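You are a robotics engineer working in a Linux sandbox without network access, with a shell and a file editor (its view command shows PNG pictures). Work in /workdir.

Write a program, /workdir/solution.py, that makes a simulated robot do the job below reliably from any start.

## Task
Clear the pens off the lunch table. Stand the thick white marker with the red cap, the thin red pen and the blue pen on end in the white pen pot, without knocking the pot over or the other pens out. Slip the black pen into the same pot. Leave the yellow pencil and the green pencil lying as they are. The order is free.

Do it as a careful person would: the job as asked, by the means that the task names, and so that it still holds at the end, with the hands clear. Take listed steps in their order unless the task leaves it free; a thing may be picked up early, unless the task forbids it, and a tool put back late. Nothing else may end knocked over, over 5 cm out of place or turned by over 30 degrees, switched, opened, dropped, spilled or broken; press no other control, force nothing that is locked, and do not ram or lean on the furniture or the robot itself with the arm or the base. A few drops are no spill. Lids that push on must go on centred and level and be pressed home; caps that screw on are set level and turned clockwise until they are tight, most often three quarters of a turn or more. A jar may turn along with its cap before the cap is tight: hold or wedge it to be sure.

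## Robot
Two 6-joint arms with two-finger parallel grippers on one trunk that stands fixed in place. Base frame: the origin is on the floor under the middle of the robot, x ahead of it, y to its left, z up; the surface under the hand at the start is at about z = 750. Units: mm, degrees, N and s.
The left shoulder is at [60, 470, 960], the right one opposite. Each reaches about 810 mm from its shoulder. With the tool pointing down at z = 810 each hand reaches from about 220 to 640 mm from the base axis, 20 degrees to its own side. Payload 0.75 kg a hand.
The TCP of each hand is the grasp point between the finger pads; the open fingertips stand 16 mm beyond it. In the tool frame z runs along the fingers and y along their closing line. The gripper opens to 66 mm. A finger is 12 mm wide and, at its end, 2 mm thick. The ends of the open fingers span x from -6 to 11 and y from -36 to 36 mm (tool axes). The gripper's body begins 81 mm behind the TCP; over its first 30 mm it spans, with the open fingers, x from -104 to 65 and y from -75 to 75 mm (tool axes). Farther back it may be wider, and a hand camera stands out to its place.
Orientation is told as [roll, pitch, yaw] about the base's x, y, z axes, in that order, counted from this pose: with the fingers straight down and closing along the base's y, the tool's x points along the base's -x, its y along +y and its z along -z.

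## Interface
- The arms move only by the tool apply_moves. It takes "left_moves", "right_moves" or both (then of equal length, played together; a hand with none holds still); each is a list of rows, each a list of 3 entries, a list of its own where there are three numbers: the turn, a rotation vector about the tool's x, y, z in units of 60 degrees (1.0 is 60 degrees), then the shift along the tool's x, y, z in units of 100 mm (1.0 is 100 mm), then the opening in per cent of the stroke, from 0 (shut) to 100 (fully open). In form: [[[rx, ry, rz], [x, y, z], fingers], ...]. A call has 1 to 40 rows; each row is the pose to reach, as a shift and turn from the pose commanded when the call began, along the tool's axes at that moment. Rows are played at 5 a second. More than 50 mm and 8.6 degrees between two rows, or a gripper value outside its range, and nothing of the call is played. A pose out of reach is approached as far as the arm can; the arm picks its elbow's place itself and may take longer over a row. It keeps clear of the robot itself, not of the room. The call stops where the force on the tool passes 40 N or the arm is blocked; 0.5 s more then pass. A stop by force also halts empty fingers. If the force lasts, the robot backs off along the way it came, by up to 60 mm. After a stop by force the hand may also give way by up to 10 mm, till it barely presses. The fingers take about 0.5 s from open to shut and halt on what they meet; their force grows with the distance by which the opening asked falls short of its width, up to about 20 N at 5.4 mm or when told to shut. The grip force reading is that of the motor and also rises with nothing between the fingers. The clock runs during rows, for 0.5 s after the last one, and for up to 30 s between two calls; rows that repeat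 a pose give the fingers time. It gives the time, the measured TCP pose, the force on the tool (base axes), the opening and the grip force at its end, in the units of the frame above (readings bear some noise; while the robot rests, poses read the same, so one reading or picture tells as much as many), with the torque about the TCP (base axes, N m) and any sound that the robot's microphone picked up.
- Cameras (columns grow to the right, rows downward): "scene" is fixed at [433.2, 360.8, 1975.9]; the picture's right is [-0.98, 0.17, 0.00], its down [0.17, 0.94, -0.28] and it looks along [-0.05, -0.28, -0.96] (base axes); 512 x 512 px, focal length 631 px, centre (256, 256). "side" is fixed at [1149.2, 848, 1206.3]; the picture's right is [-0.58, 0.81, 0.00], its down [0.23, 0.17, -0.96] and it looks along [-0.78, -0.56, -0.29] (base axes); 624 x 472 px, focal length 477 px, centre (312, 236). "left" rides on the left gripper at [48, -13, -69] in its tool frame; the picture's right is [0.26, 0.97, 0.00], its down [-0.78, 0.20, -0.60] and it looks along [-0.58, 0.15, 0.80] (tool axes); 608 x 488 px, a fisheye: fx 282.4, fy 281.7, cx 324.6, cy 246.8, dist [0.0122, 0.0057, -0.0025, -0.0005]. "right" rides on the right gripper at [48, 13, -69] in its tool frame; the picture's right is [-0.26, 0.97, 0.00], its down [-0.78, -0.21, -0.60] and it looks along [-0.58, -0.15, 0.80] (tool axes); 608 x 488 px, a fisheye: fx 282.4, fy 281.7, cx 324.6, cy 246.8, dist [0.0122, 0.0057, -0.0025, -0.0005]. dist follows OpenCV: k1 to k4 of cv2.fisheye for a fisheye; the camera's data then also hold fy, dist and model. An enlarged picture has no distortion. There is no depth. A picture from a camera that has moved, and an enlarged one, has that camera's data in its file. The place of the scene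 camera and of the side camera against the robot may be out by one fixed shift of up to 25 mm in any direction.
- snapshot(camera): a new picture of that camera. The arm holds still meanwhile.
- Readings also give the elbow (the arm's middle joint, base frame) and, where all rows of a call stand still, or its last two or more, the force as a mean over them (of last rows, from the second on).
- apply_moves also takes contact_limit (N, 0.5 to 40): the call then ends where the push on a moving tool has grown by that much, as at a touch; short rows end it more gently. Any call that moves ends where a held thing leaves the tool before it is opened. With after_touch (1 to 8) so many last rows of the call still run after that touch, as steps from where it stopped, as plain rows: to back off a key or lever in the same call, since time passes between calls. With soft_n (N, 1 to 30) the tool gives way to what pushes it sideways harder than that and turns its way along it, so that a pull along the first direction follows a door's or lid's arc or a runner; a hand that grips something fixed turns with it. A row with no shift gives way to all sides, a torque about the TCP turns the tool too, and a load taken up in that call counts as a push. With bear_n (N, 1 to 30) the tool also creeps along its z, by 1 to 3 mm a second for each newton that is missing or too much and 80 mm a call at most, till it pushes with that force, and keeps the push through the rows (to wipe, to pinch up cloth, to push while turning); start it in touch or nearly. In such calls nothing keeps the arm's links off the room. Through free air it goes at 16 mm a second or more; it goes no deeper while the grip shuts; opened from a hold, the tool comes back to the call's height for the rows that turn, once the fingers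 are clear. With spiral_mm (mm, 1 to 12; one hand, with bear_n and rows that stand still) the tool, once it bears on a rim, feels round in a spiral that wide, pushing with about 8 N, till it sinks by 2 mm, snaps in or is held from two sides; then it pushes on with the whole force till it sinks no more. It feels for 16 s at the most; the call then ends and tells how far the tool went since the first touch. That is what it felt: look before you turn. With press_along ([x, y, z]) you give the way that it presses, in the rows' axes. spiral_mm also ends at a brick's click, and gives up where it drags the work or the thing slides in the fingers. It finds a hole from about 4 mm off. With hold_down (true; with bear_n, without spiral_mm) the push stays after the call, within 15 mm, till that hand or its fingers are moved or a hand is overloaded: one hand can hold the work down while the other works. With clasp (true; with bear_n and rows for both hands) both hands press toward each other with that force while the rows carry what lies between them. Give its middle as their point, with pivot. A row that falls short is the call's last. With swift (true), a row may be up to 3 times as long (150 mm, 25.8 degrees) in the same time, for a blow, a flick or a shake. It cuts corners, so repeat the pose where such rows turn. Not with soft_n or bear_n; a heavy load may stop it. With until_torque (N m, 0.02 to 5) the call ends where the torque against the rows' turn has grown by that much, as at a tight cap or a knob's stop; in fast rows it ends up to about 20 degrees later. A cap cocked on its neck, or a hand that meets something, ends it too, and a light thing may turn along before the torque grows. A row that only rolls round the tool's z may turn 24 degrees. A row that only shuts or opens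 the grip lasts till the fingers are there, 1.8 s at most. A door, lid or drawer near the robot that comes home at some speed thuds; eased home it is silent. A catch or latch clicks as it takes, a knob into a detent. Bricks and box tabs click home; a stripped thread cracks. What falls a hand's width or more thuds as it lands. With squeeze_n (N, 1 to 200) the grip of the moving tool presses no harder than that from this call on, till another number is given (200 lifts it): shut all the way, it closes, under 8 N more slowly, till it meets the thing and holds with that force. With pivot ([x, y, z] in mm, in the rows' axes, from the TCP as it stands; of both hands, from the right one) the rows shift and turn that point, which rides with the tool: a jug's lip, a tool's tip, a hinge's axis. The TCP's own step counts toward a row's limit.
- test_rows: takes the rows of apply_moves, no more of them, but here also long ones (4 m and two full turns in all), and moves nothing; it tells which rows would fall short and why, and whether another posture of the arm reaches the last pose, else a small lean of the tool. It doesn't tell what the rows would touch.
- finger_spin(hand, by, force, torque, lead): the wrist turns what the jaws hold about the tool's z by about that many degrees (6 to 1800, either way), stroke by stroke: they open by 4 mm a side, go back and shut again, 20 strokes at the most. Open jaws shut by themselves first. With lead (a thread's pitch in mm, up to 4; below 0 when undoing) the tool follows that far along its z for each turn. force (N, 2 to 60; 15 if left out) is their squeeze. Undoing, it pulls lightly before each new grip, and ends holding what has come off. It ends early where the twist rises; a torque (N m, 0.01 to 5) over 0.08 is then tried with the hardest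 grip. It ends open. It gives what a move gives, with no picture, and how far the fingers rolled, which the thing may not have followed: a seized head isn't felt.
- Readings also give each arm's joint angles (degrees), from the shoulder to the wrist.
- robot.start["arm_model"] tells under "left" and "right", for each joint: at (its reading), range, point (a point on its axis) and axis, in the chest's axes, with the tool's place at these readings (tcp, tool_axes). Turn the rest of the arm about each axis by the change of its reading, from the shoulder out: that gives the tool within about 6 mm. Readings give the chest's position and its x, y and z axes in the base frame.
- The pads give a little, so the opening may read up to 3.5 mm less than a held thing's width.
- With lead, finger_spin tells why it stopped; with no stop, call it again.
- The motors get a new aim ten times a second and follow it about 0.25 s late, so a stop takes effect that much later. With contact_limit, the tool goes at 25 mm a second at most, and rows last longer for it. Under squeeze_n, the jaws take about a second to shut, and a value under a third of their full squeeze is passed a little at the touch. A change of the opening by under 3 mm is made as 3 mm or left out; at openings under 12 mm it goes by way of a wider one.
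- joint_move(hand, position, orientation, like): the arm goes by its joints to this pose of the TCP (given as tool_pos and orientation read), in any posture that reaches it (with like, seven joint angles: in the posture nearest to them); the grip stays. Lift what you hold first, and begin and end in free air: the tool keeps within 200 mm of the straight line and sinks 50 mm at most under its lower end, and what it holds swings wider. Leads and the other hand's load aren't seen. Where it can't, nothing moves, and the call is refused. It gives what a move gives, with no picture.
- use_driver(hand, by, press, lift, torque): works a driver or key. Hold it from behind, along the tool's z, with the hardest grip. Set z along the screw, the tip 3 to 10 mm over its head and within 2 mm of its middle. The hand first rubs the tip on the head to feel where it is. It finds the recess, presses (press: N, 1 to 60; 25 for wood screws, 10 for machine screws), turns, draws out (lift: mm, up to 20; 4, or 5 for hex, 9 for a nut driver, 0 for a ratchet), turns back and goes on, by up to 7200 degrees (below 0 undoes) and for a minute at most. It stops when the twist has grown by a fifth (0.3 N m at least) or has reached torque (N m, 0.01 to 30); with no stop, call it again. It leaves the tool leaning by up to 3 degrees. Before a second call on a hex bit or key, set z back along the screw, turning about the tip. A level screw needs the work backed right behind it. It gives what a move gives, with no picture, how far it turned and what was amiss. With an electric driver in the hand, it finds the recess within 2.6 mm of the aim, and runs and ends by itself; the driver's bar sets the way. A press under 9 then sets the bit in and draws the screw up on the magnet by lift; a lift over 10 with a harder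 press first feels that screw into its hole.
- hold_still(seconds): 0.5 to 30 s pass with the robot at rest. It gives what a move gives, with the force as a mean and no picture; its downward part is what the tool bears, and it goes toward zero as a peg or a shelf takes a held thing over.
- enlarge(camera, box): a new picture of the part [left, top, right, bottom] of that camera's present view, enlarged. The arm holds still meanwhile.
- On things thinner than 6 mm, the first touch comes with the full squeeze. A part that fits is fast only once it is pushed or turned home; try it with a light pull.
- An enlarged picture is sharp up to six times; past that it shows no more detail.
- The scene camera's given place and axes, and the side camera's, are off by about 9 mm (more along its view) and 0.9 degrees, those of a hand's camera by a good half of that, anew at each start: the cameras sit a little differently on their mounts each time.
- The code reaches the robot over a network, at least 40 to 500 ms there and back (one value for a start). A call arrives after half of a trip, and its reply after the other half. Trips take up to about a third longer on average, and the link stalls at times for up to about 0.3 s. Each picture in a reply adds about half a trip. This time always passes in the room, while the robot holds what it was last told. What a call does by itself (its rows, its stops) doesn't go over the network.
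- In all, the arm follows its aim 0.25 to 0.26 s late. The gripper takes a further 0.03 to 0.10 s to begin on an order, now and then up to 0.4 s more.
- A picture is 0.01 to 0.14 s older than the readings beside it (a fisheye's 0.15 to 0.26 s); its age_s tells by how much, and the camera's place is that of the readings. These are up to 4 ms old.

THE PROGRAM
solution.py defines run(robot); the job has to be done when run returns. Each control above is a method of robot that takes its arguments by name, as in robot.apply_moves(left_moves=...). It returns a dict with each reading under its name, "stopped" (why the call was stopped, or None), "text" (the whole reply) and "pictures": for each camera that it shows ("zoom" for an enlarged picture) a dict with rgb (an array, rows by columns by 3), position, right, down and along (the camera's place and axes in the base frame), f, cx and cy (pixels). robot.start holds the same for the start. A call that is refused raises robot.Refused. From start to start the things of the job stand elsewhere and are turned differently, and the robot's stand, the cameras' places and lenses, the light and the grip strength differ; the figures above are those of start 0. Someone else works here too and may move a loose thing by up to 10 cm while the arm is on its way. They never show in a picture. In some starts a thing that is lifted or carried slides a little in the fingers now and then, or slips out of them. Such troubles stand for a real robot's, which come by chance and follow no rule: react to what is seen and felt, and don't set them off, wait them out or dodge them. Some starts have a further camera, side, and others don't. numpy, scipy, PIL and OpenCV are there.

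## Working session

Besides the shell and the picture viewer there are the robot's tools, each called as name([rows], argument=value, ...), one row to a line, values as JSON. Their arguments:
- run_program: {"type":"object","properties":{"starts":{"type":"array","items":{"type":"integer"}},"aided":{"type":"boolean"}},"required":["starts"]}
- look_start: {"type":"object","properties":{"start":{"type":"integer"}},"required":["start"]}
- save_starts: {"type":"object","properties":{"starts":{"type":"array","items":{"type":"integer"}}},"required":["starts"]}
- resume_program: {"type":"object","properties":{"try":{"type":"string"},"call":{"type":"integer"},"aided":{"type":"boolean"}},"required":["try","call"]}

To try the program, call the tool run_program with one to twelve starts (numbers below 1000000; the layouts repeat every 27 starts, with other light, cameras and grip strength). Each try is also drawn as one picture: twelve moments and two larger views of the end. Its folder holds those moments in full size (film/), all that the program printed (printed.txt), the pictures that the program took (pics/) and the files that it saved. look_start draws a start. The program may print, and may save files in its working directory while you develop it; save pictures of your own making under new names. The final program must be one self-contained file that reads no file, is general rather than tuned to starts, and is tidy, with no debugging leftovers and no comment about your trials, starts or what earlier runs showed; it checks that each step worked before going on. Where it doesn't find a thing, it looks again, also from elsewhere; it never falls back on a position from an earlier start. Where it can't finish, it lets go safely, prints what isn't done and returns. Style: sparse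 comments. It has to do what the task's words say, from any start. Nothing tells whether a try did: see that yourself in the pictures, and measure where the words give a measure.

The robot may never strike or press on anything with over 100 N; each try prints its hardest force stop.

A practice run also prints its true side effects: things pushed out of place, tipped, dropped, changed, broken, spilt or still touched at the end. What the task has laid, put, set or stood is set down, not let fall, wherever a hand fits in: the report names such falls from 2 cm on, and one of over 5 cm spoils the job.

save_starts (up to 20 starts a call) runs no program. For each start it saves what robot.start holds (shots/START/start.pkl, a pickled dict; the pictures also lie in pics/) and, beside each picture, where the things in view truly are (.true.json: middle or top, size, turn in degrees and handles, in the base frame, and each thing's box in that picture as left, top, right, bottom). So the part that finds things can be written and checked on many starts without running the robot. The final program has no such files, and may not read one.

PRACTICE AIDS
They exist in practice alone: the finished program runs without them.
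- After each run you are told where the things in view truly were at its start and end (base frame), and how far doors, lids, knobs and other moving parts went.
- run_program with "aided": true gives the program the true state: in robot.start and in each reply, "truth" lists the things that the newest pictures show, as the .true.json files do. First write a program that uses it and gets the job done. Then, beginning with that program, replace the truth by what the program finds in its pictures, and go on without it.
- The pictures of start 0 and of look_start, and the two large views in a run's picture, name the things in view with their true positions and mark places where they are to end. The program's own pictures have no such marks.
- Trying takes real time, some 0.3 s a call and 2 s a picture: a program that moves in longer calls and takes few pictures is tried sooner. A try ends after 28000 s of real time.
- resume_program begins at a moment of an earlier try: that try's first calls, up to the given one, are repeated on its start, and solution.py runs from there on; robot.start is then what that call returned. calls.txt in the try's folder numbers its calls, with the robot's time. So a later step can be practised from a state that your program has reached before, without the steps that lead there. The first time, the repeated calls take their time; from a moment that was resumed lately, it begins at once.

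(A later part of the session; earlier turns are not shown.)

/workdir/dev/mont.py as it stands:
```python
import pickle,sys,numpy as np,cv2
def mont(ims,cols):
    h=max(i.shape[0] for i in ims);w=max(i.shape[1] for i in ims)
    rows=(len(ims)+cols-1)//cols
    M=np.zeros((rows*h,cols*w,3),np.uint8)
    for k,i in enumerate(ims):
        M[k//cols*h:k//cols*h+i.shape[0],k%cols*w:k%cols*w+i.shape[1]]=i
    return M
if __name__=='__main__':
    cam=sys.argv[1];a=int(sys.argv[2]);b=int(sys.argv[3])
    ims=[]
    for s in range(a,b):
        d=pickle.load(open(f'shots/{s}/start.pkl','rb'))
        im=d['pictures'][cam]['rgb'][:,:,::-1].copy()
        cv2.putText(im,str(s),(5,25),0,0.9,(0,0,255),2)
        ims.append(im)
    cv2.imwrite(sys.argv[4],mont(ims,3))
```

View /workdir/dev/m0.png

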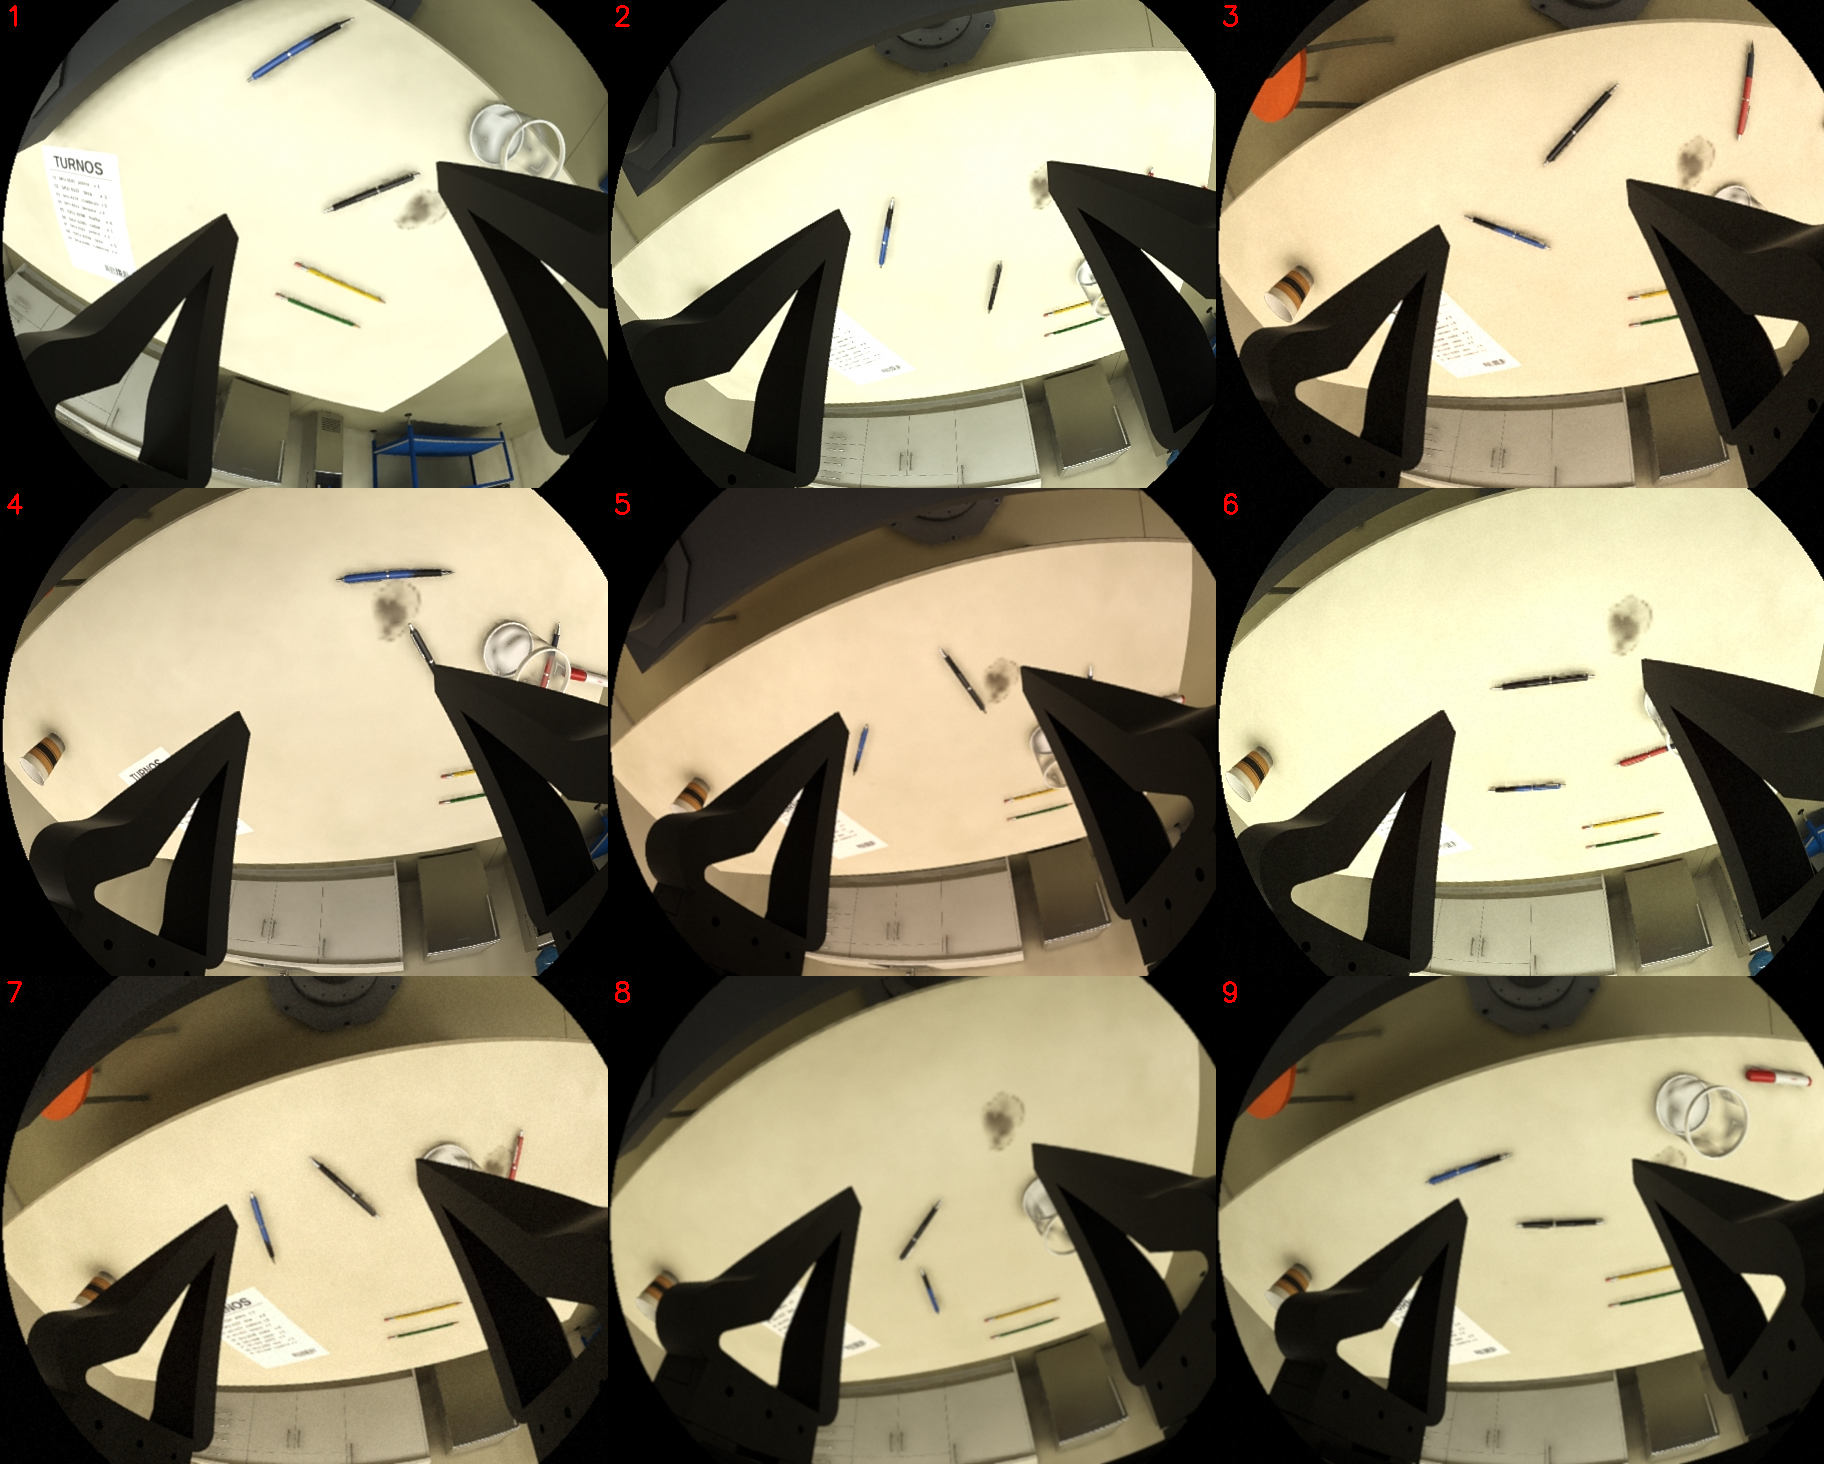

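View /workdir/dev/m1.png

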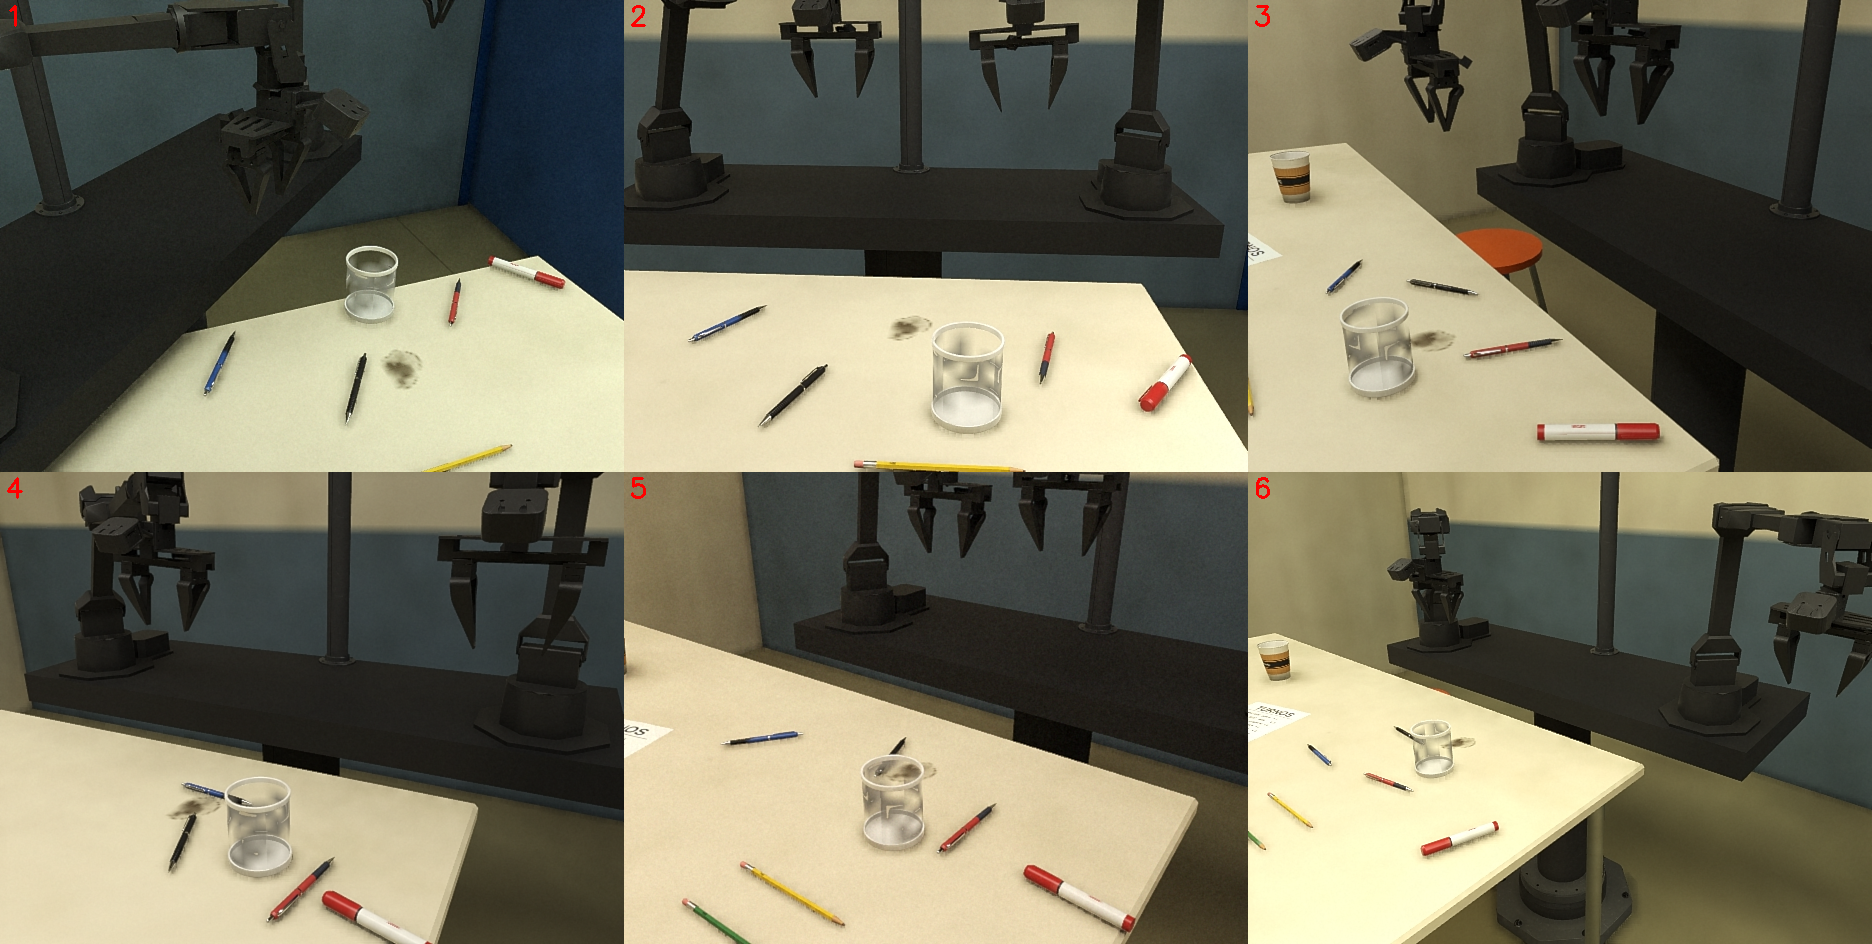

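```bash
cd /workdir; cat > dev/kin0.py <<'E'
import pickle,numpy as np
from scipy.spatial.transform import Rotation as Ro
np.set_printoptions(precision=3,suppress=True)
for s in (0,5):
  d=pickle.load(open(f'shots/{s}/start.pkl','rb'))
  for h in ('left','right'):
    m=d['arm_model'][h]
    P=np.array(m['point']);A=np.array(m['axis']);tcp=np.array(m['tcp']);T=np.array(m['tool_axes']).T
    for i in range(7):
        if np.linalg.norm(A[i])<.5: continue
        R=Ro.from_rotvec(A[i]/np.linalg.norm(A[i])*np.radians(-m['at'][i])).as_matrix()
        P[i+1:]=(P[i+1:]-P[i])@R.T+P[i];A[i+1:]=A[i+1:]@R.T;tcp=R@(tcp-P[i])+P[i];T=R@T
    print(h);print(np.c_[P,A]);print(tcp);print(T)
    print(np.array(m['tcp'])+d['chest position'],d[h+'_tool_pos'])
    R0=np.diag([-1,1,-1.])
    print(np.array(m['tool_axes']).T, Ro.from_euler('xyz',d[h+'_orientation'],degrees=True).as_matrix()@R0)
    p=d['pictures'][h];Rt=Ro.from_euler('xyz',d[h+'_orientation'],degrees=True).as_matrix()@R0
    print('cam',Rt.T@(p['position']-d[h+'_tool_pos']),Rt.T@p['right'],Rt.T@p['down'],Rt.T@p['along'],p['f'],p['cx'],p['cy'])
E
python3 dev/kin0.py
```

```text
left
[[ 60.    470.    -48.      0.      0.     -1.   ]
 [ 60.    470.     -0.     -0.      1.      0.   ]
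 [ 60.    470.     -0.      0.      0.      0.   ]
 [119.516 470.035 300.037  -0.      1.      0.   ]
 [119.56  470.011 500.007  -0.     -0.     -1.   ]
 [119.585 470.032 600.03    0.      1.      0.   ]
 [119.549 469.983 704.711   0.      0.     -1.   ]]
[119.448 469.991 799.782]
[[ 1.     0.001 -0.001]
 [-0.001  1.    -0.   ]
 [ 0.001  0.     1.   ]]
[ 299.6  745.9 1076.7] [299.1, 745.9, 1076.8]
[[-1.    -0.001 -0.025]
 [-0.001  1.    -0.03 ]
 [ 0.025 -0.03  -0.999]] [[-1.    -0.003 -0.026]
 [-0.002  1.    -0.03 ]
 [ 0.026 -0.03  -0.999]]
cam [ 47.95  -12.073 -69.041] [ 0.256  0.967 -0.002] [-0.776  0.204 -0.597] [-0.577  0.154  0.802] 282.4 324.6 246.8
right
[[  60.    -470.     -48.1      0.       0.       1.   ]
 [  60.    -470.       0.      -0.       1.       0.   ]
 [  60.    -470.       0.       0.       0.       0.   ]
 [ 119.594 -469.971  299.985   -0.       1.      -0.   ]
 [ 119.526 -469.996  500.      -0.      -0.       1.   ]
 [ 119.483 -470.033  599.965   -0.       1.      -0.   ]
 [ 119.467 -469.988  704.77    -0.       0.       1.   ]]
[ 119.348 -470.036  799.774]
[[ 1.    -0.001 -0.001]
 [ 0.001  1.     0.   ]
 [ 0.001 -0.     1.   ]]
[ 282.5  -68.7 1081.5] [282.0, -68.6, 1081.5]
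[[-1.    -0.003 -0.005]
 [-0.003  1.    -0.008]
 [ 0.005 -0.008 -1.   ]] [[-1.    -0.004 -0.005]
 [-0.003  1.    -0.009]
 [ 0.005 -0.009 -1.   ]]
cam [ 48.024  11.457 -69.852] [-0.256  0.967 -0.003] [-0.776 -0.207 -0.596] [-0.577 -0.15   0.803] 282.4 324.6 246.8
left
[[ 60.    470.    -48.1     0.      0.     -1.   ]
 [ 60.    470.     -0.     -0.      1.      0.   ]
 [ 60.    470.     -0.      0.      0.      0.   ]
 [119.548 469.982 299.955  -0.      1.     -0.   ]
 [119.569 470.055 500.001  -0.     -0.     -1.   ]
 [119.568 470.004 599.975   0.      1.     -0.   ]
 [119.513 470.047 704.684   0.     -0.     -1.   ]]
[119.438 470.116 799.693]
[[ 1.     0.001 -0.001]
 [-0.001  1.     0.   ]
 [ 0.001 -0.     1.   ]]
[ 272.1   99.7 1102.5] [272.2, 99.9, 1102.6]
[[-1.     0.001 -0.008]
 [ 0.001  1.     0.01 ]
 [ 0.008  0.01  -1.   ]] [[-1.     0.    -0.009]
 [ 0.     1.     0.01 ]
 [ 0.009  0.01  -1.   ]]
cam [ 47.301 -12.08  -68.82 ] [ 0.256  0.967 -0.001] [-0.775  0.204 -0.598] [-0.578  0.153  0.802] 282.4 324.6 246.8
right
[[  60.    -470.     -48.       0.       0.       1.   ]
 [  60.    -470.       0.      -0.       1.       0.   ]
 [  60.    -470.       0.       0.       0.       0.   ]
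 [ 119.574 -470.     299.957   -0.       1.       0.   ]
 [ 119.544 -469.966  499.919    0.       0.       1.   ]
 [ 119.59  -470.01   599.988    0.       1.       0.   ]
 [ 119.655 -469.99   704.695   -0.      -0.       1.   ]]
[ 119.565 -469.926  799.699]
[[ 1.    -0.001 -0.001]
 [ 0.001  1.    -0.   ]
 [ 0.001  0.     1.   ]]
[ 268.8 -109.8 1075.3] [268.7, -109.7, 1075.4]
[[-1.    -0.001 -0.005]
 [-0.001  1.    -0.009]
 [ 0.005 -0.009 -1.   ]] [[-1.    -0.002 -0.005]
 [-0.002  1.    -0.009]
 [ 0.005 -0.009 -1.   ]]
cam [ 49.244  11.975 -69.95 ] [-0.256  0.967 -0.001] [-0.775 -0.207 -0.597] [-0.577 -0.152  0.802] 282.4 324.6 246.8
```

```bash
cd /workdir; cat > dev/kin.py <<'E'
import numpy as np, json, glob, pickle
from scipy.spatial.transform import Rotation as Ro
def rz(a):
    c,s=np.cos(np.radians(a)),np.sin(np.radians(a));return np.array([[c,-s,0],[s,c,0],[0,0,1.]])
def ry(a):
    c,s=np.cos(np.radians(a)),np.sin(np.radians(a));return np.array([[c,0,s],[0,1.,0],[-s,0,c]])
def rx(a):
    c,s=np.cos(np.radians(a)),np.sin(np.radians(a));return np.array([[1.,0,0],[0,c,-s],[0,s,c]])
SH={'left':np.array([60,470,960.]),'right':np.array([60,-470,960.])}
SG={'left':-1,'right':1}
LO=np.array([-175,-104,2,-175,-105,-175]);HI=np.array([175,70,178,175,126,175])
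U=np.array([59.55,0,300]);L1=np.linalg.norm(U);A1=np.degrees(np.arctan2(59.55,300));L2=300;L3=199.7
def fk(h,q):
    s=SG[h];R=rz(s*q[0])@ry(q[1]);e=SH[h]+R@U;R=R@ry(q[2]);w=e+R[:,2]*L2
    R=R@rz(s*q[3])@ry(q[4])@rz(s*q[5]);return w+R[:,2]*L3,R,e,w
def ik(h,p,R):
    s=SG[h];w=p-R[:,2]*L3-SH[h];D=np.linalg.norm(w)
    if D>=L1+L2: return []
    q1=np.degrees(np.arctan2(w[1],w[0]));el=np.degrees(np.arctan2(np.hypot(w[0],w[1]),w[2]))
    b=np.degrees(np.arccos((D*D-L1*L1-L2*L2)/(2*L1*L2)));a=np.degrees(np.arccos((D*D+L1*L1-L2*L2)/(2*L1*D)))
    q2=el-a-A1;q3=b+A1
    M=(rz(q1)@ry(q2+q3)).T@R;out=[]
    for g in(1,-1):
        q5=g*np.degrees(np.arccos(np.clip(M[2,2],-1,1)));q4=np.degrees(np.arctan2(g*M[1,2],g*M[0,2]));q6=np.degrees(np.arctan2(g*M[2,1],-g*M[2,0]))
        q=np.array([s*q1,q2,q3,s*q4,q5,s*q6])
        if (q>=LO).all() and (q<=HI).all(): out.append(q)
    return out
def truth(s):
    T={}
    for f in glob.glob(f'/workdir/shots/{s}/pics/*.true.json'):
        for t in json.load(open(f))['things']:
            if 'centre' in t: T[(t['name'],tuple(t['centre']))]=t
    return list(T.values())
E
cat > dev/reach.py <<'E'
import sys;sys.path.insert(0,'dev')
from kin import *
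for s in range(27):
    T=truth(s);pot=[t for t in T if t['name']=='pen pot'][0];pc=np.array(pot['centre'][:2])
    o=f"{s} pot L{np.linalg.norm(pc-SH['left'][:2]):.0f} R{np.linalg.norm(pc-SH['right'][:2]):.0f} |"
    for t in sorted([t for t in T if t['name'] in('pen','marker pen')],key=lambda t:-t['centre'][1]):
        c=np.array(t['centre']);u=rz(t['yaw'])[:,0];best={}
        for h in SH:
            b=1e9;bv=1e9
            for e in(1,-1):
                g=c+e*u*48
                for al in (-20,-10,0,10,20,30):
                    z=np.array([0,0,-1])*np.cos(np.radians(al))-e*u*np.sin(np.radians(al))
                    w=g-z*(L3+12)-SH[h];b=min(b,np.linalg.norm(w))
                    if al==0: bv=min(bv,np.linalg.norm(w))
            best[h]=(bv,b)
        h=min(best,key=best.get)
        a,b=c[:2]-u[:2]*71,c[:2]+u[:2]*71;tt=np.clip((pc-a)@u[:2],0,142);dp=np.linalg.norm(a+tt*u[:2]-pc)
        o+=f" {h[0]}{best[h][0]:.0f}/{best[h][1]:.0f}{'*' if best[h][1]>590 else ' '} d{dp:.0f} |"
    print(o)
E
python3 dev/reach.py
```

```text
0 pot L514 R611 | l488/387  d328 | l500/395  d173 | r626/522  d206 | r493/393  d371 |
1 pot L539 R625 | l554/450  d271 | l549/489  d136 | r495/460  d117 | r331/279  d223 |
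2 pot L673 R852 | l485/397  d207 | l465/364  d106 | r674/626* d203 | r453/429  d405 |
3 pot L684 R709 | l352/247  d233 | l507/434  d108 | r457/455  d251 | r470/395  d285 |
4 pot L510 R750 | l488/486  d117 | l452/355  d84 | l579/555  d111 | l502/428  d132 |
5 pot L683 R727 | l526/518  d185 | l544/467  d78 | r481/394  d141 | r453/411  d337 |
6 pot L606 R694 | l555/449  d267 | l663/593* d97 | r490/424  d120 | r616/572  d225 |
7 pot L614 R641 | l635/571  d285 | l514/426  d120 | r491/387  d118 | r454/373  d277 |
8 pot L663 R666 | l580/573  d214 | l612/512  d151 | r528/525  d162 | r606/516  d237 |
9 pot L474 R693 | l325/312  d110 | l559/543  d177 | r601/527  d208 | r447/405  d237 |
10 pot L657 R788 | l459/457  d196 | l489/391  d149 | r649/554  d232 | r484/389  d262 |
11 pot L623 R772 | l450/358  d168 | l474/420  d118 | l615/511  d157 | r522/422  d235 |
12 pot L718 R693 | l449/365  d173 | r573/475  d107 | r651/638* d105 | r495/406  d274 |
13 pot L535 R630 | l327/277  d143 | l502/436  d118 | r666/639* d159 | r482/401  d312 |
14 pot L636 R670 | l350/245  d190 | l527/455  d118 | r613/514  d153 | r461/440  d253 |
15 pot L608 R727 | l455/455  d137 | l472/383  d124 | r511/462  d189 | r460/403  d313 |
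16 pot L432 R822 | l482/445  d135 | l566/510  d126 | r530/478  d261 | r569/567  d327 |
17 pot L683 R703 | l639/545  d167 | l627/526  d95 | l529/443  d129 | r457/374  d203 |
18 pot L550 R572 | l530/447  d243 | l510/425  d138 | r410/359  d98 | r309/303  d273 |
19 pot L534 R719 | l429/338  d185 | l436/370  d100 | r630/630* d109 | r463/367  d296 |
20 pot L511 R735 | l367/279  d118 | l576/472  d105 | l644/554  d116 | r476/371  d417 |
21 pot L642 R590 | l522/521  d165 | l642/539  d136 | r478/391  d168 | r505/400  d254 |
22 pot L603 R684 | l449/387  d140 | l594/505  d100 | r506/422  d99 | r597/523  d185 |
23 pot L655 R670 | l451/348  d135 | r526/458  d105 | r567/482  d197 | r474/369  d324 |
24 pot L605 R799 | l372/268  d152 | l417/355  d146 | r579/521  d169 | r531/444  d299 |
25 pot L559 R648 | l354/251  d230 | l510/417  d124 | r526/449  d195 | r491/490  d221 |
26 pot L613 R681 | l644/639* d212 | l546/448  d130 | r644/609* d108 | r468/452  d208 |
```

```bash
cd /workdir; cat > solution.py <<'E'
import numpy as np, pickle, time
from scipy.spatial.transform import Rotation as Ro
R0=np.diag([-1,1,-1.])
def run(robot):
    log=[]
    def rec(tag,r):
        log.append((tag,r)); print(tag,'t',r['t'],'stopped',r['stopped'],'pics',list(r.get('pictures',{})), 'wall',round(time.time()-t0,1))
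        return r
    t0=time.time()
    s=robot.start
    print([a for a in dir(robot) if not a.startswith('_')])
    print(s.get('truth'))
    sc=s['pictures']['scene']
    T=s['truth']
    if isinstance(T,dict): T=T['things']
    def px(p):
        d=np.array(p)-sc['position'];return np.array([sc['cx']+sc['f']*(d@sc['right'])/(d@sc['along']),sc['cy']+sc['f']*(d@sc['down'])/(d@sc['along'])])
    pot=[t for t in T if t['name']=='pen pot'][0]['centre']
    u=px(pot)
    for w in (128,64):
        r=rec('zoom',robot.enlarge(camera='scene',box=[int(u[0]-w),int(u[1]-w),int(u[0]+w),int(u[1]+w)]))
        print(r['text']); print({k:v for k,v in r['pictures']['zoom'].items() if k!='rgb'},r['pictures']['zoom']['rgb'].shape)
    r=rec('jm',robot.joint_move(hand='right',position=[250,-470,1050],orientation=[0,0,0])); print(r['text'])
    for dx,dy,z,o in((-60,0,1000,[0,0,0]),(-60,0,950,[0,0,0]),(-60,40,950,[0,0,-45]),(-30,100,950,[0,0,-90])):
        r=rec('jm',robot.joint_move(hand='left',position=[pot[0]+dx,pot[1]+dy,z],orientation=o)); print(r['text'])
        rec('snap',robot.snapshot(camera='left'))
    r=rec('mv',robot.apply_moves(left_moves=[[[0,0,0],[0,0,-.2],50]])); print(r['text'])
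    r=rec('mv',robot.apply_moves(left_moves=[[[0,0,0],[0,0,0],15]])); print(r['text'])
    r=rec('zoom',robot.enlarge(camera='left',box=[200,100,450,350])); print(r['text'])
    print({k:v for k,v in r['pictures']['zoom'].items() if k!='rgb'},r['pictures']['zoom']['rgb'].shape)
    pickle.dump(log,open('log.pkl','wb'))
E
```

```text
(no output)
```

run_program(starts=[0], aided=true)

```text
start 0: the program crashed; ended at 0 s after 1 calls; force stops 0; side effects: none; picture: runs/003_start0/film.png
truly, at the start (base frame, mm): marker pen middle [582.0, 354.0, 759.0], turned -179.0 degrees; pot of pens top [367.0, 58.0, 754.0], turned 0.0 degrees; pen middle [515.0, 165.0, 755.0], turned -35.0 degrees; pen middle [566.0, -284.0, 755.0], turned -175.0 degrees; pen middle [566.0, -26.0, 755.0], turned 50.0 degrees; pen pot middle [367.0, 58.0, 799.0], turned 0.0 degrees
truly, at the end (base frame, mm): marker pen middle [582.0, 354.0, 759.0], turned -179.0 degrees; pot of pens top [367.0, 58.0, 754.0], turned 0.0 degrees; pen middle [515.0, 165.0, 755.0], turned -35.0 degrees; pen middle [566.0, -284.0, 755.0], turned -175.0 degrees; pen middle [566.0, -26.0, 755.0], turned 50.0 degrees; pen pot middle [367.0, 58.0, 799.0], turned 0.0 degrees
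['Refused', 'start']
[{'name': 'marker pen', 'centre': [582.0, 354.0, 759.0], 'size': [135.0, 20.0, 18.0], 'yaw': -179.0, 'tilt': 0, 'foot_top_z': [750.0, 768.0]}, {'name': 'pot of pens', 'top': [367.0, 58.0, 754.0], 'size': [55.0, 55.0], 'yaw': 0.0}, {'name': 'pen', 'centre': [515.0, 165.0, 755.0], 'size': [142.0, 12.0, 10.0], 'yaw': -35.0, 'tilt': 0, 'foot_top_z': [750.0, 760.0]}, {'name': 'pen', 'centre': [566.0, -284.0, 755.0], 'size': [142.0, 12.0, 10.0], 'yaw': -175.0, 'tilt': 0, 'foot_top_z': [750.0, 760.0]}, {'name': 'pen', 'centre': [566.0, -26.0, 755.0], 'size': [142.0, 12.0, 10.0], 'yaw': 50.0, 'tilt': 0, 'foot_top_z': [750.0, 760.0]}, {'name': 'pen pot', 'centre': [367.0, 58.0, 799.0], 'size': [80.0, 80.0, 98.0], 'yaw': 0.0, 'tilt': 0, 'foot_top_z': [750.0, 848.0]}]
Traceback (most recent call last):
  File "solution.py", line 21, in run
    r=rec('zoom',robot.enlarge(camera='scene',box=[int(u[0]-w),int(u[1]-w),int(u[0]+w),int(u[1]+w)]))
  File "solution.py", line 7, in rec
    log.append((tag,r)); print(tag,'t',r['t'],'stopped',r['stopped'],'pics',list(r.get('pictures',{})), 'wall',round(time.time()-t0,1))
                                       ~^^^^^
KeyError: 't'
```

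```bash
cd /workdir; sed -i "s/r\['t'\]/r.get('t')/; s/r\['stopped'\]/r.get('stopped')/" solution.py; ls runs/003_start0
```

```text
calls.txt
film
film.png
pics
printed.txt
solution.py
```

run_program(starts=[0], aided=true)

```text
start 0: the program ran to its end; ended at 13 s after 14 calls; force stops 0; side effects: none; picture: runs/004_start0/film.png
truly, at the start (base frame, mm): marker pen middle [582.0, 354.0, 759.0], turned -179.0 degrees; pot of pens top [367.0, 58.0, 754.0], turned 0.0 degrees; pen middle [515.0, 165.0, 755.0], turned -35.0 degrees; pen middle [566.0, -284.0, 755.0], turned -175.0 degrees; pen middle [566.0, -26.0, 755.0], turned 50.0 degrees; pen pot middle [367.0, 58.0, 799.0], turned 0.0 degrees
truly, at the end (base frame, mm): marker pen middle [582.0, 354.0, 759.0], turned -179.0 degrees; pot of pens top [367.0, 58.0, 754.0], turned 0.0 degrees; pen middle [515.0, 165.0, 755.0], turned -35.0 degrees; pen middle [566.0, -284.0, 755.0], turned -175.0 degrees; pen middle [566.0, -26.0, 755.0], turned 50.0 degrees; pen pot middle [367.0, 58.0, 799.0], turned 0.0 degrees
.3, 0.0, 92.9, 0.0, 73.2, -41.2]
left_elbow: [154.0, 364.0, 1231.0]
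right_tool_pos: [250.0, -469.3, 1045.7]
right_orientation: [0.1, 1.2, -0.1]
right_force: [6.8, 1.4, 3.1]
right_ft_torque: [0.05, 0.3, -0.02]
right_gripper_width: 66.0
right_gripper_force: 0.1
right_joint angles: [0.1, -31.5, 0.0, 121.8, 0.1, 90.9, 0.2]
right_elbow: [-45.9, -470.0, 1246.9]
chest position: [0.3, 0.1, 959.9]
chest axes: [[1.0, 0.0, 0.0], [0.0, 1.0, 0.0], [0.0, 0.0, 1.0]]
snap t None stopped None pics ['left'] wall 19.9
mv t 11.9 stopped None pics [] wall 21.6
t: 11.9
left_tool_pos: [334.5, 159.3, 948.8]
left_orientation: [-1.8, 2.0, -89.9]
left_force: [0.5, -1.4, -8.6]
left_ft_torque: [-0.35, -0.18, 0.09]
left_gripper_width: 33.0
left_gripper_force: 0.1
left_joint angles: [48.5, 15.3, 0.0, 91.3, 0.0, 76.2, -41.4]
left_elbow: [150.1, 367.9, 1234.1]
right_tool_pos: [249.9, -469.4, 1045.7]
right_orientation: [0.1, 1.1, -0.1]
right_force: [6.0, 0.7, 2.4]
right_ft_torque: [0.07, 0.27, -0.06]
right_gripper_width: 66.0
right_gripper_force: 0.1
right_joint angles: [0.1, -31.5, 0.0, 121.8, 0.1, 90.9, 0.2]
right_elbow: [-45.9, -470.0, 1246.9]
left joints allow a turn about the tool's z of: [130.0, -210.0]
chest position: [0.3, 0.1, 959.9]
chest axes: [[1.0, 0.0, 0.0], [0.0, 1.0, 0.0], [0.0, 0.0, 1.0]]
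mv t 13.0 stopped None pics [] wall 23.1
t: 13.0
left_tool_pos: [334.6, 159.6, 950.7]
left_orientation: [-1.9, 2.2, -89.9]
left_force: [0.3, -0.7, -8.2]
left_mean force: [-0.19, -1.15, -8.64]
left_ft_torque: [-0.41, -0.21, 0.04]
left_gripper_width: 10.0
left_gripper_force: 0.0
left_joint angles: [48.5, 15.2, 0.0, 90.9, 0.0, 76.7, -41.4]
left_elbow: [150.1, 367.9, 1234.1]
right_tool_pos: [249.9, -469.4, 1045.6]
right_orientation: [0.0, 1.1, -0.1]
right_force: [5.5, 0.9, 2.4]
right_mean force: [6.45, 1.01, 2.16]
right_ft_torque: [0.05, 0.25, -0.06]
right_gripper_width: 66.0
right_gripper_force: 0.1
right_joint angles: [0.1, -31.5, 0.0, 121.8, 0.1, 90.9, 0.2]
right_elbow: [-45.9, -470.0, 1246.9]
left joints allow a turn about the tool's z of: [130.0, -210.0]
chest position: [0.3, 0.1, 959.9]
chest axes: [[1.0, 0.0, 0.0], [0.0, 1.0, 0.0], [0.0, 0.0, 1.0]]
zoom t None stopped None pics ['zoom'] wall 24.3
2.06 times; it has an f, cx and cy of its own
{'position': array([ 324.2,  205.1, 1021.9]), 'right': array([ 0.9657,  0.2589, -0.0216]), 'down': array([ 0.2264, -0.7979,  0.5587]), 'along': array([ 0.1274, -0.5444, -0.829 ]), 'f': 581.6, 'cx': 302.7, 'cy': 363.4, 'age_s': 0.241} (608, 608, 3)
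```

```bash
cd /workdir; ls -R runs/004_start0; cat runs/004_start0/calls.txt | cut -c1-200; grep -v "^right_\|^chest" runs/004_start0/printed.txt | cut -c1-400 | head -80
```

```text
runs/004_start0:
calls.txt
film
film.png
log.pkl
pics
printed.txt
solution.py

runs/004_start0/film:
00_0s.png
01_0s.png
02_6s.png
03_6s.png
04_6s.png
05_6s.png
06_11s.png
07_11s.png
08_11s.png
09_11s.png
10_13s.png
11_13s.png

runs/004_start0/pics:
000_left.json
000_left.png
000_right.json
000_right.png
000_scene.json
000_scene.png
000_side.json
000_side.png
001_zoom.json
001_zoom.png
002_zoom.json
002_zoom.png
006_left.json
006_left.png
008_left.json
008_left.png
010_left.json
010_left.png
012_left.json
012_left.png
016_zoom.json
016_zoom.png
1 0.1 s enlarge
2 0.4 s enlarge
3 2.7 s joint_move
4 5.7 s joint_move
5 5.9 s snapshot
6 7.0 s joint_move
7 7.2 s snapshot
8 8.8 s joint_move
9 9.0 s snapshot
10 10.7 s joint_move
11 10.9 s snapshot
12 11.9 s apply_moves
13 13.0 s apply_moves
14 13.2 s enlarge
['Refused', 'start']
[{'name': 'marker pen', 'centre': [582.0, 354.0, 759.0], 'size': [135.0, 20.0, 18.0], 'yaw': -179.0, 'tilt': 0, 'foot_top_z': [750.0, 768.0]}, {'name': 'pot of pens', 'top': [367.0, 58.0, 754.0], 'size': [55.0, 55.0], 'yaw': 0.0}, {'name': 'pen', 'centre': [515.0, 165.0, 755.0], 'size': [142.0, 12.0, 10.0], 'yaw': -35.0, 'tilt': 0, 'foot_top_z': [750.0, 760.0]}, {'name': 'pen', 'centre': [566.0, -
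zoom t None stopped None pics ['zoom'] wall 0.7
2.00 times; it has an f, cx and cy of its own
{'position': array([ 433.2,  360.8, 1975.9]), 'right': array([-0.9848,  0.1738,  0.    ]), 'down': array([ 0.1666,  0.944 , -0.2847]), 'along': array([-0.0495, -0.2804, -0.9586]), 'f': 1261.2, 'cx': 244.0, 'cy': 218.0, 'age_s': 0.044} (512, 512, 3)
zoom t None stopped None pics ['zoom'] wall 1.4
4.00 times; it has an f, cx and cy of its own
{'position': array([ 433.2,  360.8, 1975.9]), 'right': array([-0.9848,  0.1738,  0.    ]), 'down': array([ 0.1666,  0.944 , -0.2847]), 'along': array([-0.0495, -0.2804, -0.9586]), 'f': 2522.5, 'cx': 232.0, 'cy': 180.0, 'age_s': 0.026} (512, 512, 3)
jm t 2.7 stopped None pics [] wall 4.2
t: 2.7
left_tool_pos: [299.4, 745.7, 1076.8]
left_orientation: [-1.7, 1.5, 0.0]
left_force: [0.7, -0.1, 1.7]
left_ft_torque: [-0.17, 0.07, -0.01]
left_gripper_width: 66.0
left_gripper_force: 0.1
left_joint angles: [-49.0, 2.7, 0.0, 83.6, 0.0, 96.0, -49.0]
left_elbow: [108.1, 525.8, 1257.0]
jm t 5.7 stopped None pics [] wall 8.3
t: 5.7
left_tool_pos: [307.1, 61.1, 994.9]
left_orientation: [0.9, 0.6, 0.0]
left_force: [-6.2, 11.3, -1.7]
left_ft_torque: [0.35, 0.23, -0.03]
left_gripper_width: 66.0
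left_gripper_force: 0.1
left_joint angles: [58.8, 25.2, 0.0, 67.0, 0.1, 88.9, 58.7]
left_elbow: [153.8, 314.9, 1206.0]
snap t None stopped None pics ['left'] wall 9.9
jm t 7.0 stopped None pics [] wall 11.6
t: 7.0
left_tool_pos: [307.4, 58.7, 949.0]
left_orientation: [0.3, 0.3, 0.0]
left_force: [1.2, -0.7, 6.6]
left_ft_torque: [0.27, 0.2, -0.04]
left_gripper_width: 66.0
left_gripper_force: 0.1
left_joint angles: [58.9, 26.3, 0.0, 74.0, 0.1, 80.1, 58.9]
left_elbow: [155.9, 310.0, 1202.9]
snap t None stopped None pics ['left'] wall 12.7
jm t 8.8 stopped None pics [] wall 15.0
t: 8.8
left_tool_pos: [305.5, 98.3, 930.6]
left_orientation: [0.5, 2.8, -44.9]
left_force: [9.9, -17.4, -0.1]
left_ft_torque: [0.29, 0.13, 0.03]
left_gripper_width: 66.0
left_gripper_force: 0.1
left_joint angles: [56.5, 22.0, 0.0, 84.5, 0.0, 76.3, 11.6]
left_elbow: [153.0, 329.9, 1215.9]
snap t None stopped None pics ['left'] wall 16.1
jm t 10.7 stopped None pics [] wall 18.7
t: 10.7
left_tool_pos: [335.5, 157.7, 932.9]
left_orientation: [-1.6, 1.8, -89.8]
left_force: [11.0, -14.9, 0.3]
left_ft_torque: [0.35, 0.19, 0.02]
left_gripper_width: 66.0
left_gripper_force: 0.0
left_joint angles: [48.6, 16.3, 0.0, 92.9, 0.0, 73.2, -41.2]
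left_elbow: [154.0, 364.0, 1231.0]
snap t None stopped None pics ['left'] wall 19.9
mv t 11.9 stopped None pics [] wall 21.6
t: 11.9
left_tool_pos: [334.5, 159.3, 948.8]
left_orientation: [-1.8, 2.0, -89.9]
left_force: [0.5, -1.4, -8.6]
left_ft_torque: [-0.35, -0.18, 0.09]
left_gripper_width: 33.0
left_gripper_force: 0.1
left_joint angles: [48.5, 15.3, 0.0, 91.3, 0.0, 76.2, -41.4]
left_elbow: [150.1, 367.9, 1234.1]
left joints allow a turn about the tool's z of: [130.0, -210.0]
mv t 13.0 stopped None pics [] wall 23.1
t: 13.0
left_tool_pos: [334.6, 159.6, 950.7]
left_orientation: [-1.9, 2.2, -89.9]
left_force: [0.3, -0.7, -8.2]
left_mean force: [-0.19, -1.15, -8.64]
left_ft_torque: [-0.41, -0.21, 0.04]
```

View /workdir/runs/004_start0/film.png

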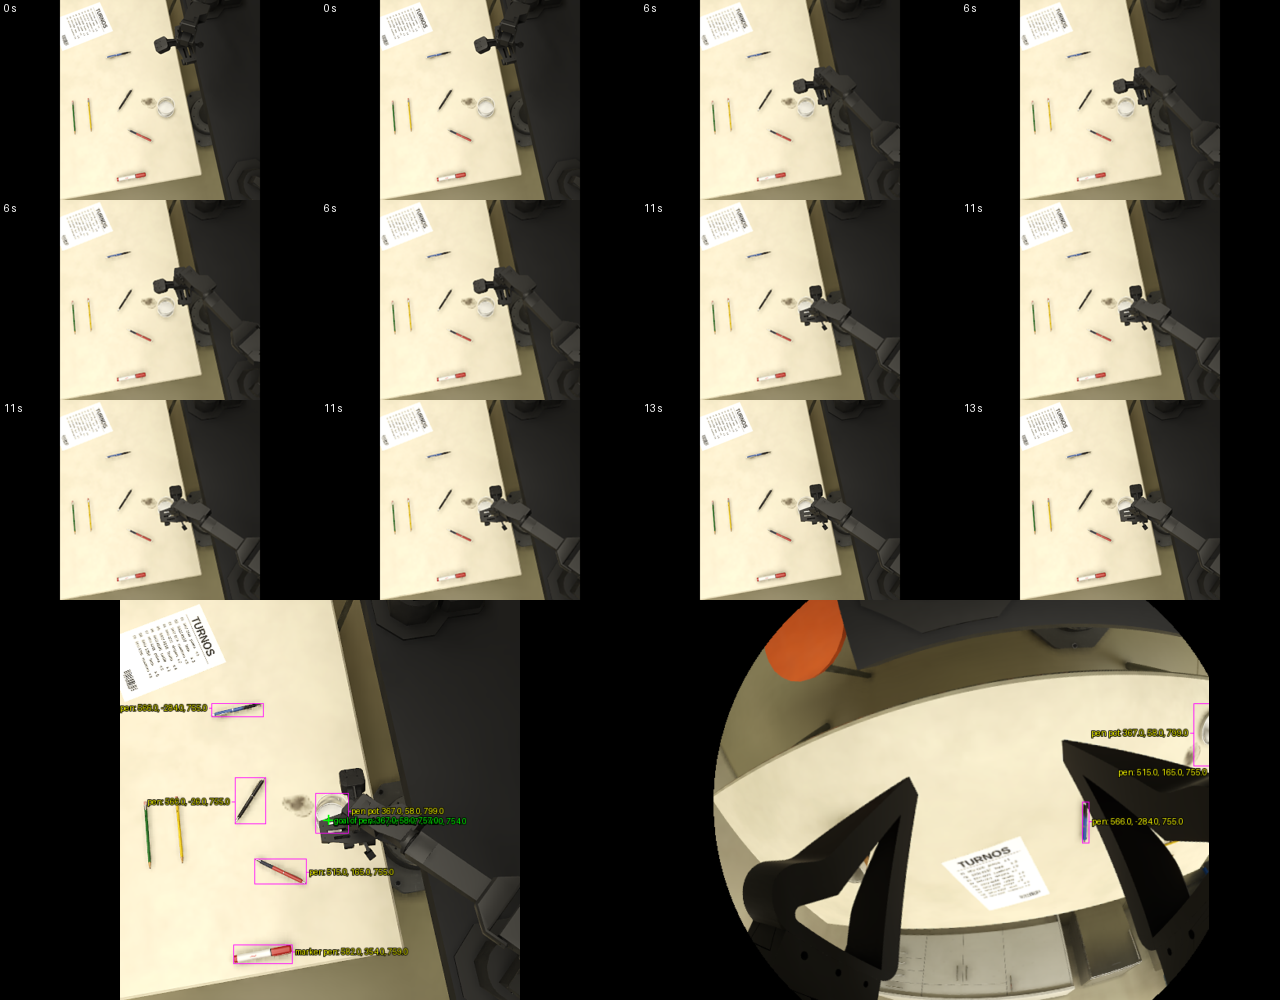

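```bash
cd /workdir; cat > dev/mp.py <<'E'
import sys,cv2,os;sys.path.insert(0,'/workdir/dev')
from mont import mont
out=sys.argv[1];cols=int(sys.argv[2]);ims=[]
for f in sys.argv[3:]:
    im=cv2.imread(f);cv2.putText(im,os.path.basename(f)[:-4],(5,20),0,0.6,(0,0,255),2);ims.append(im)
cv2.imwrite(out,mont(ims,cols))
E
cd runs/004_start0/pics; python3 ../../../dev/mp.py /workdir/dev/m0.png 3 001_zoom.png 002_zoom.png 006_left.png 008_left.png 012_left.png 016_zoom.png
```

```text
(no output)
```

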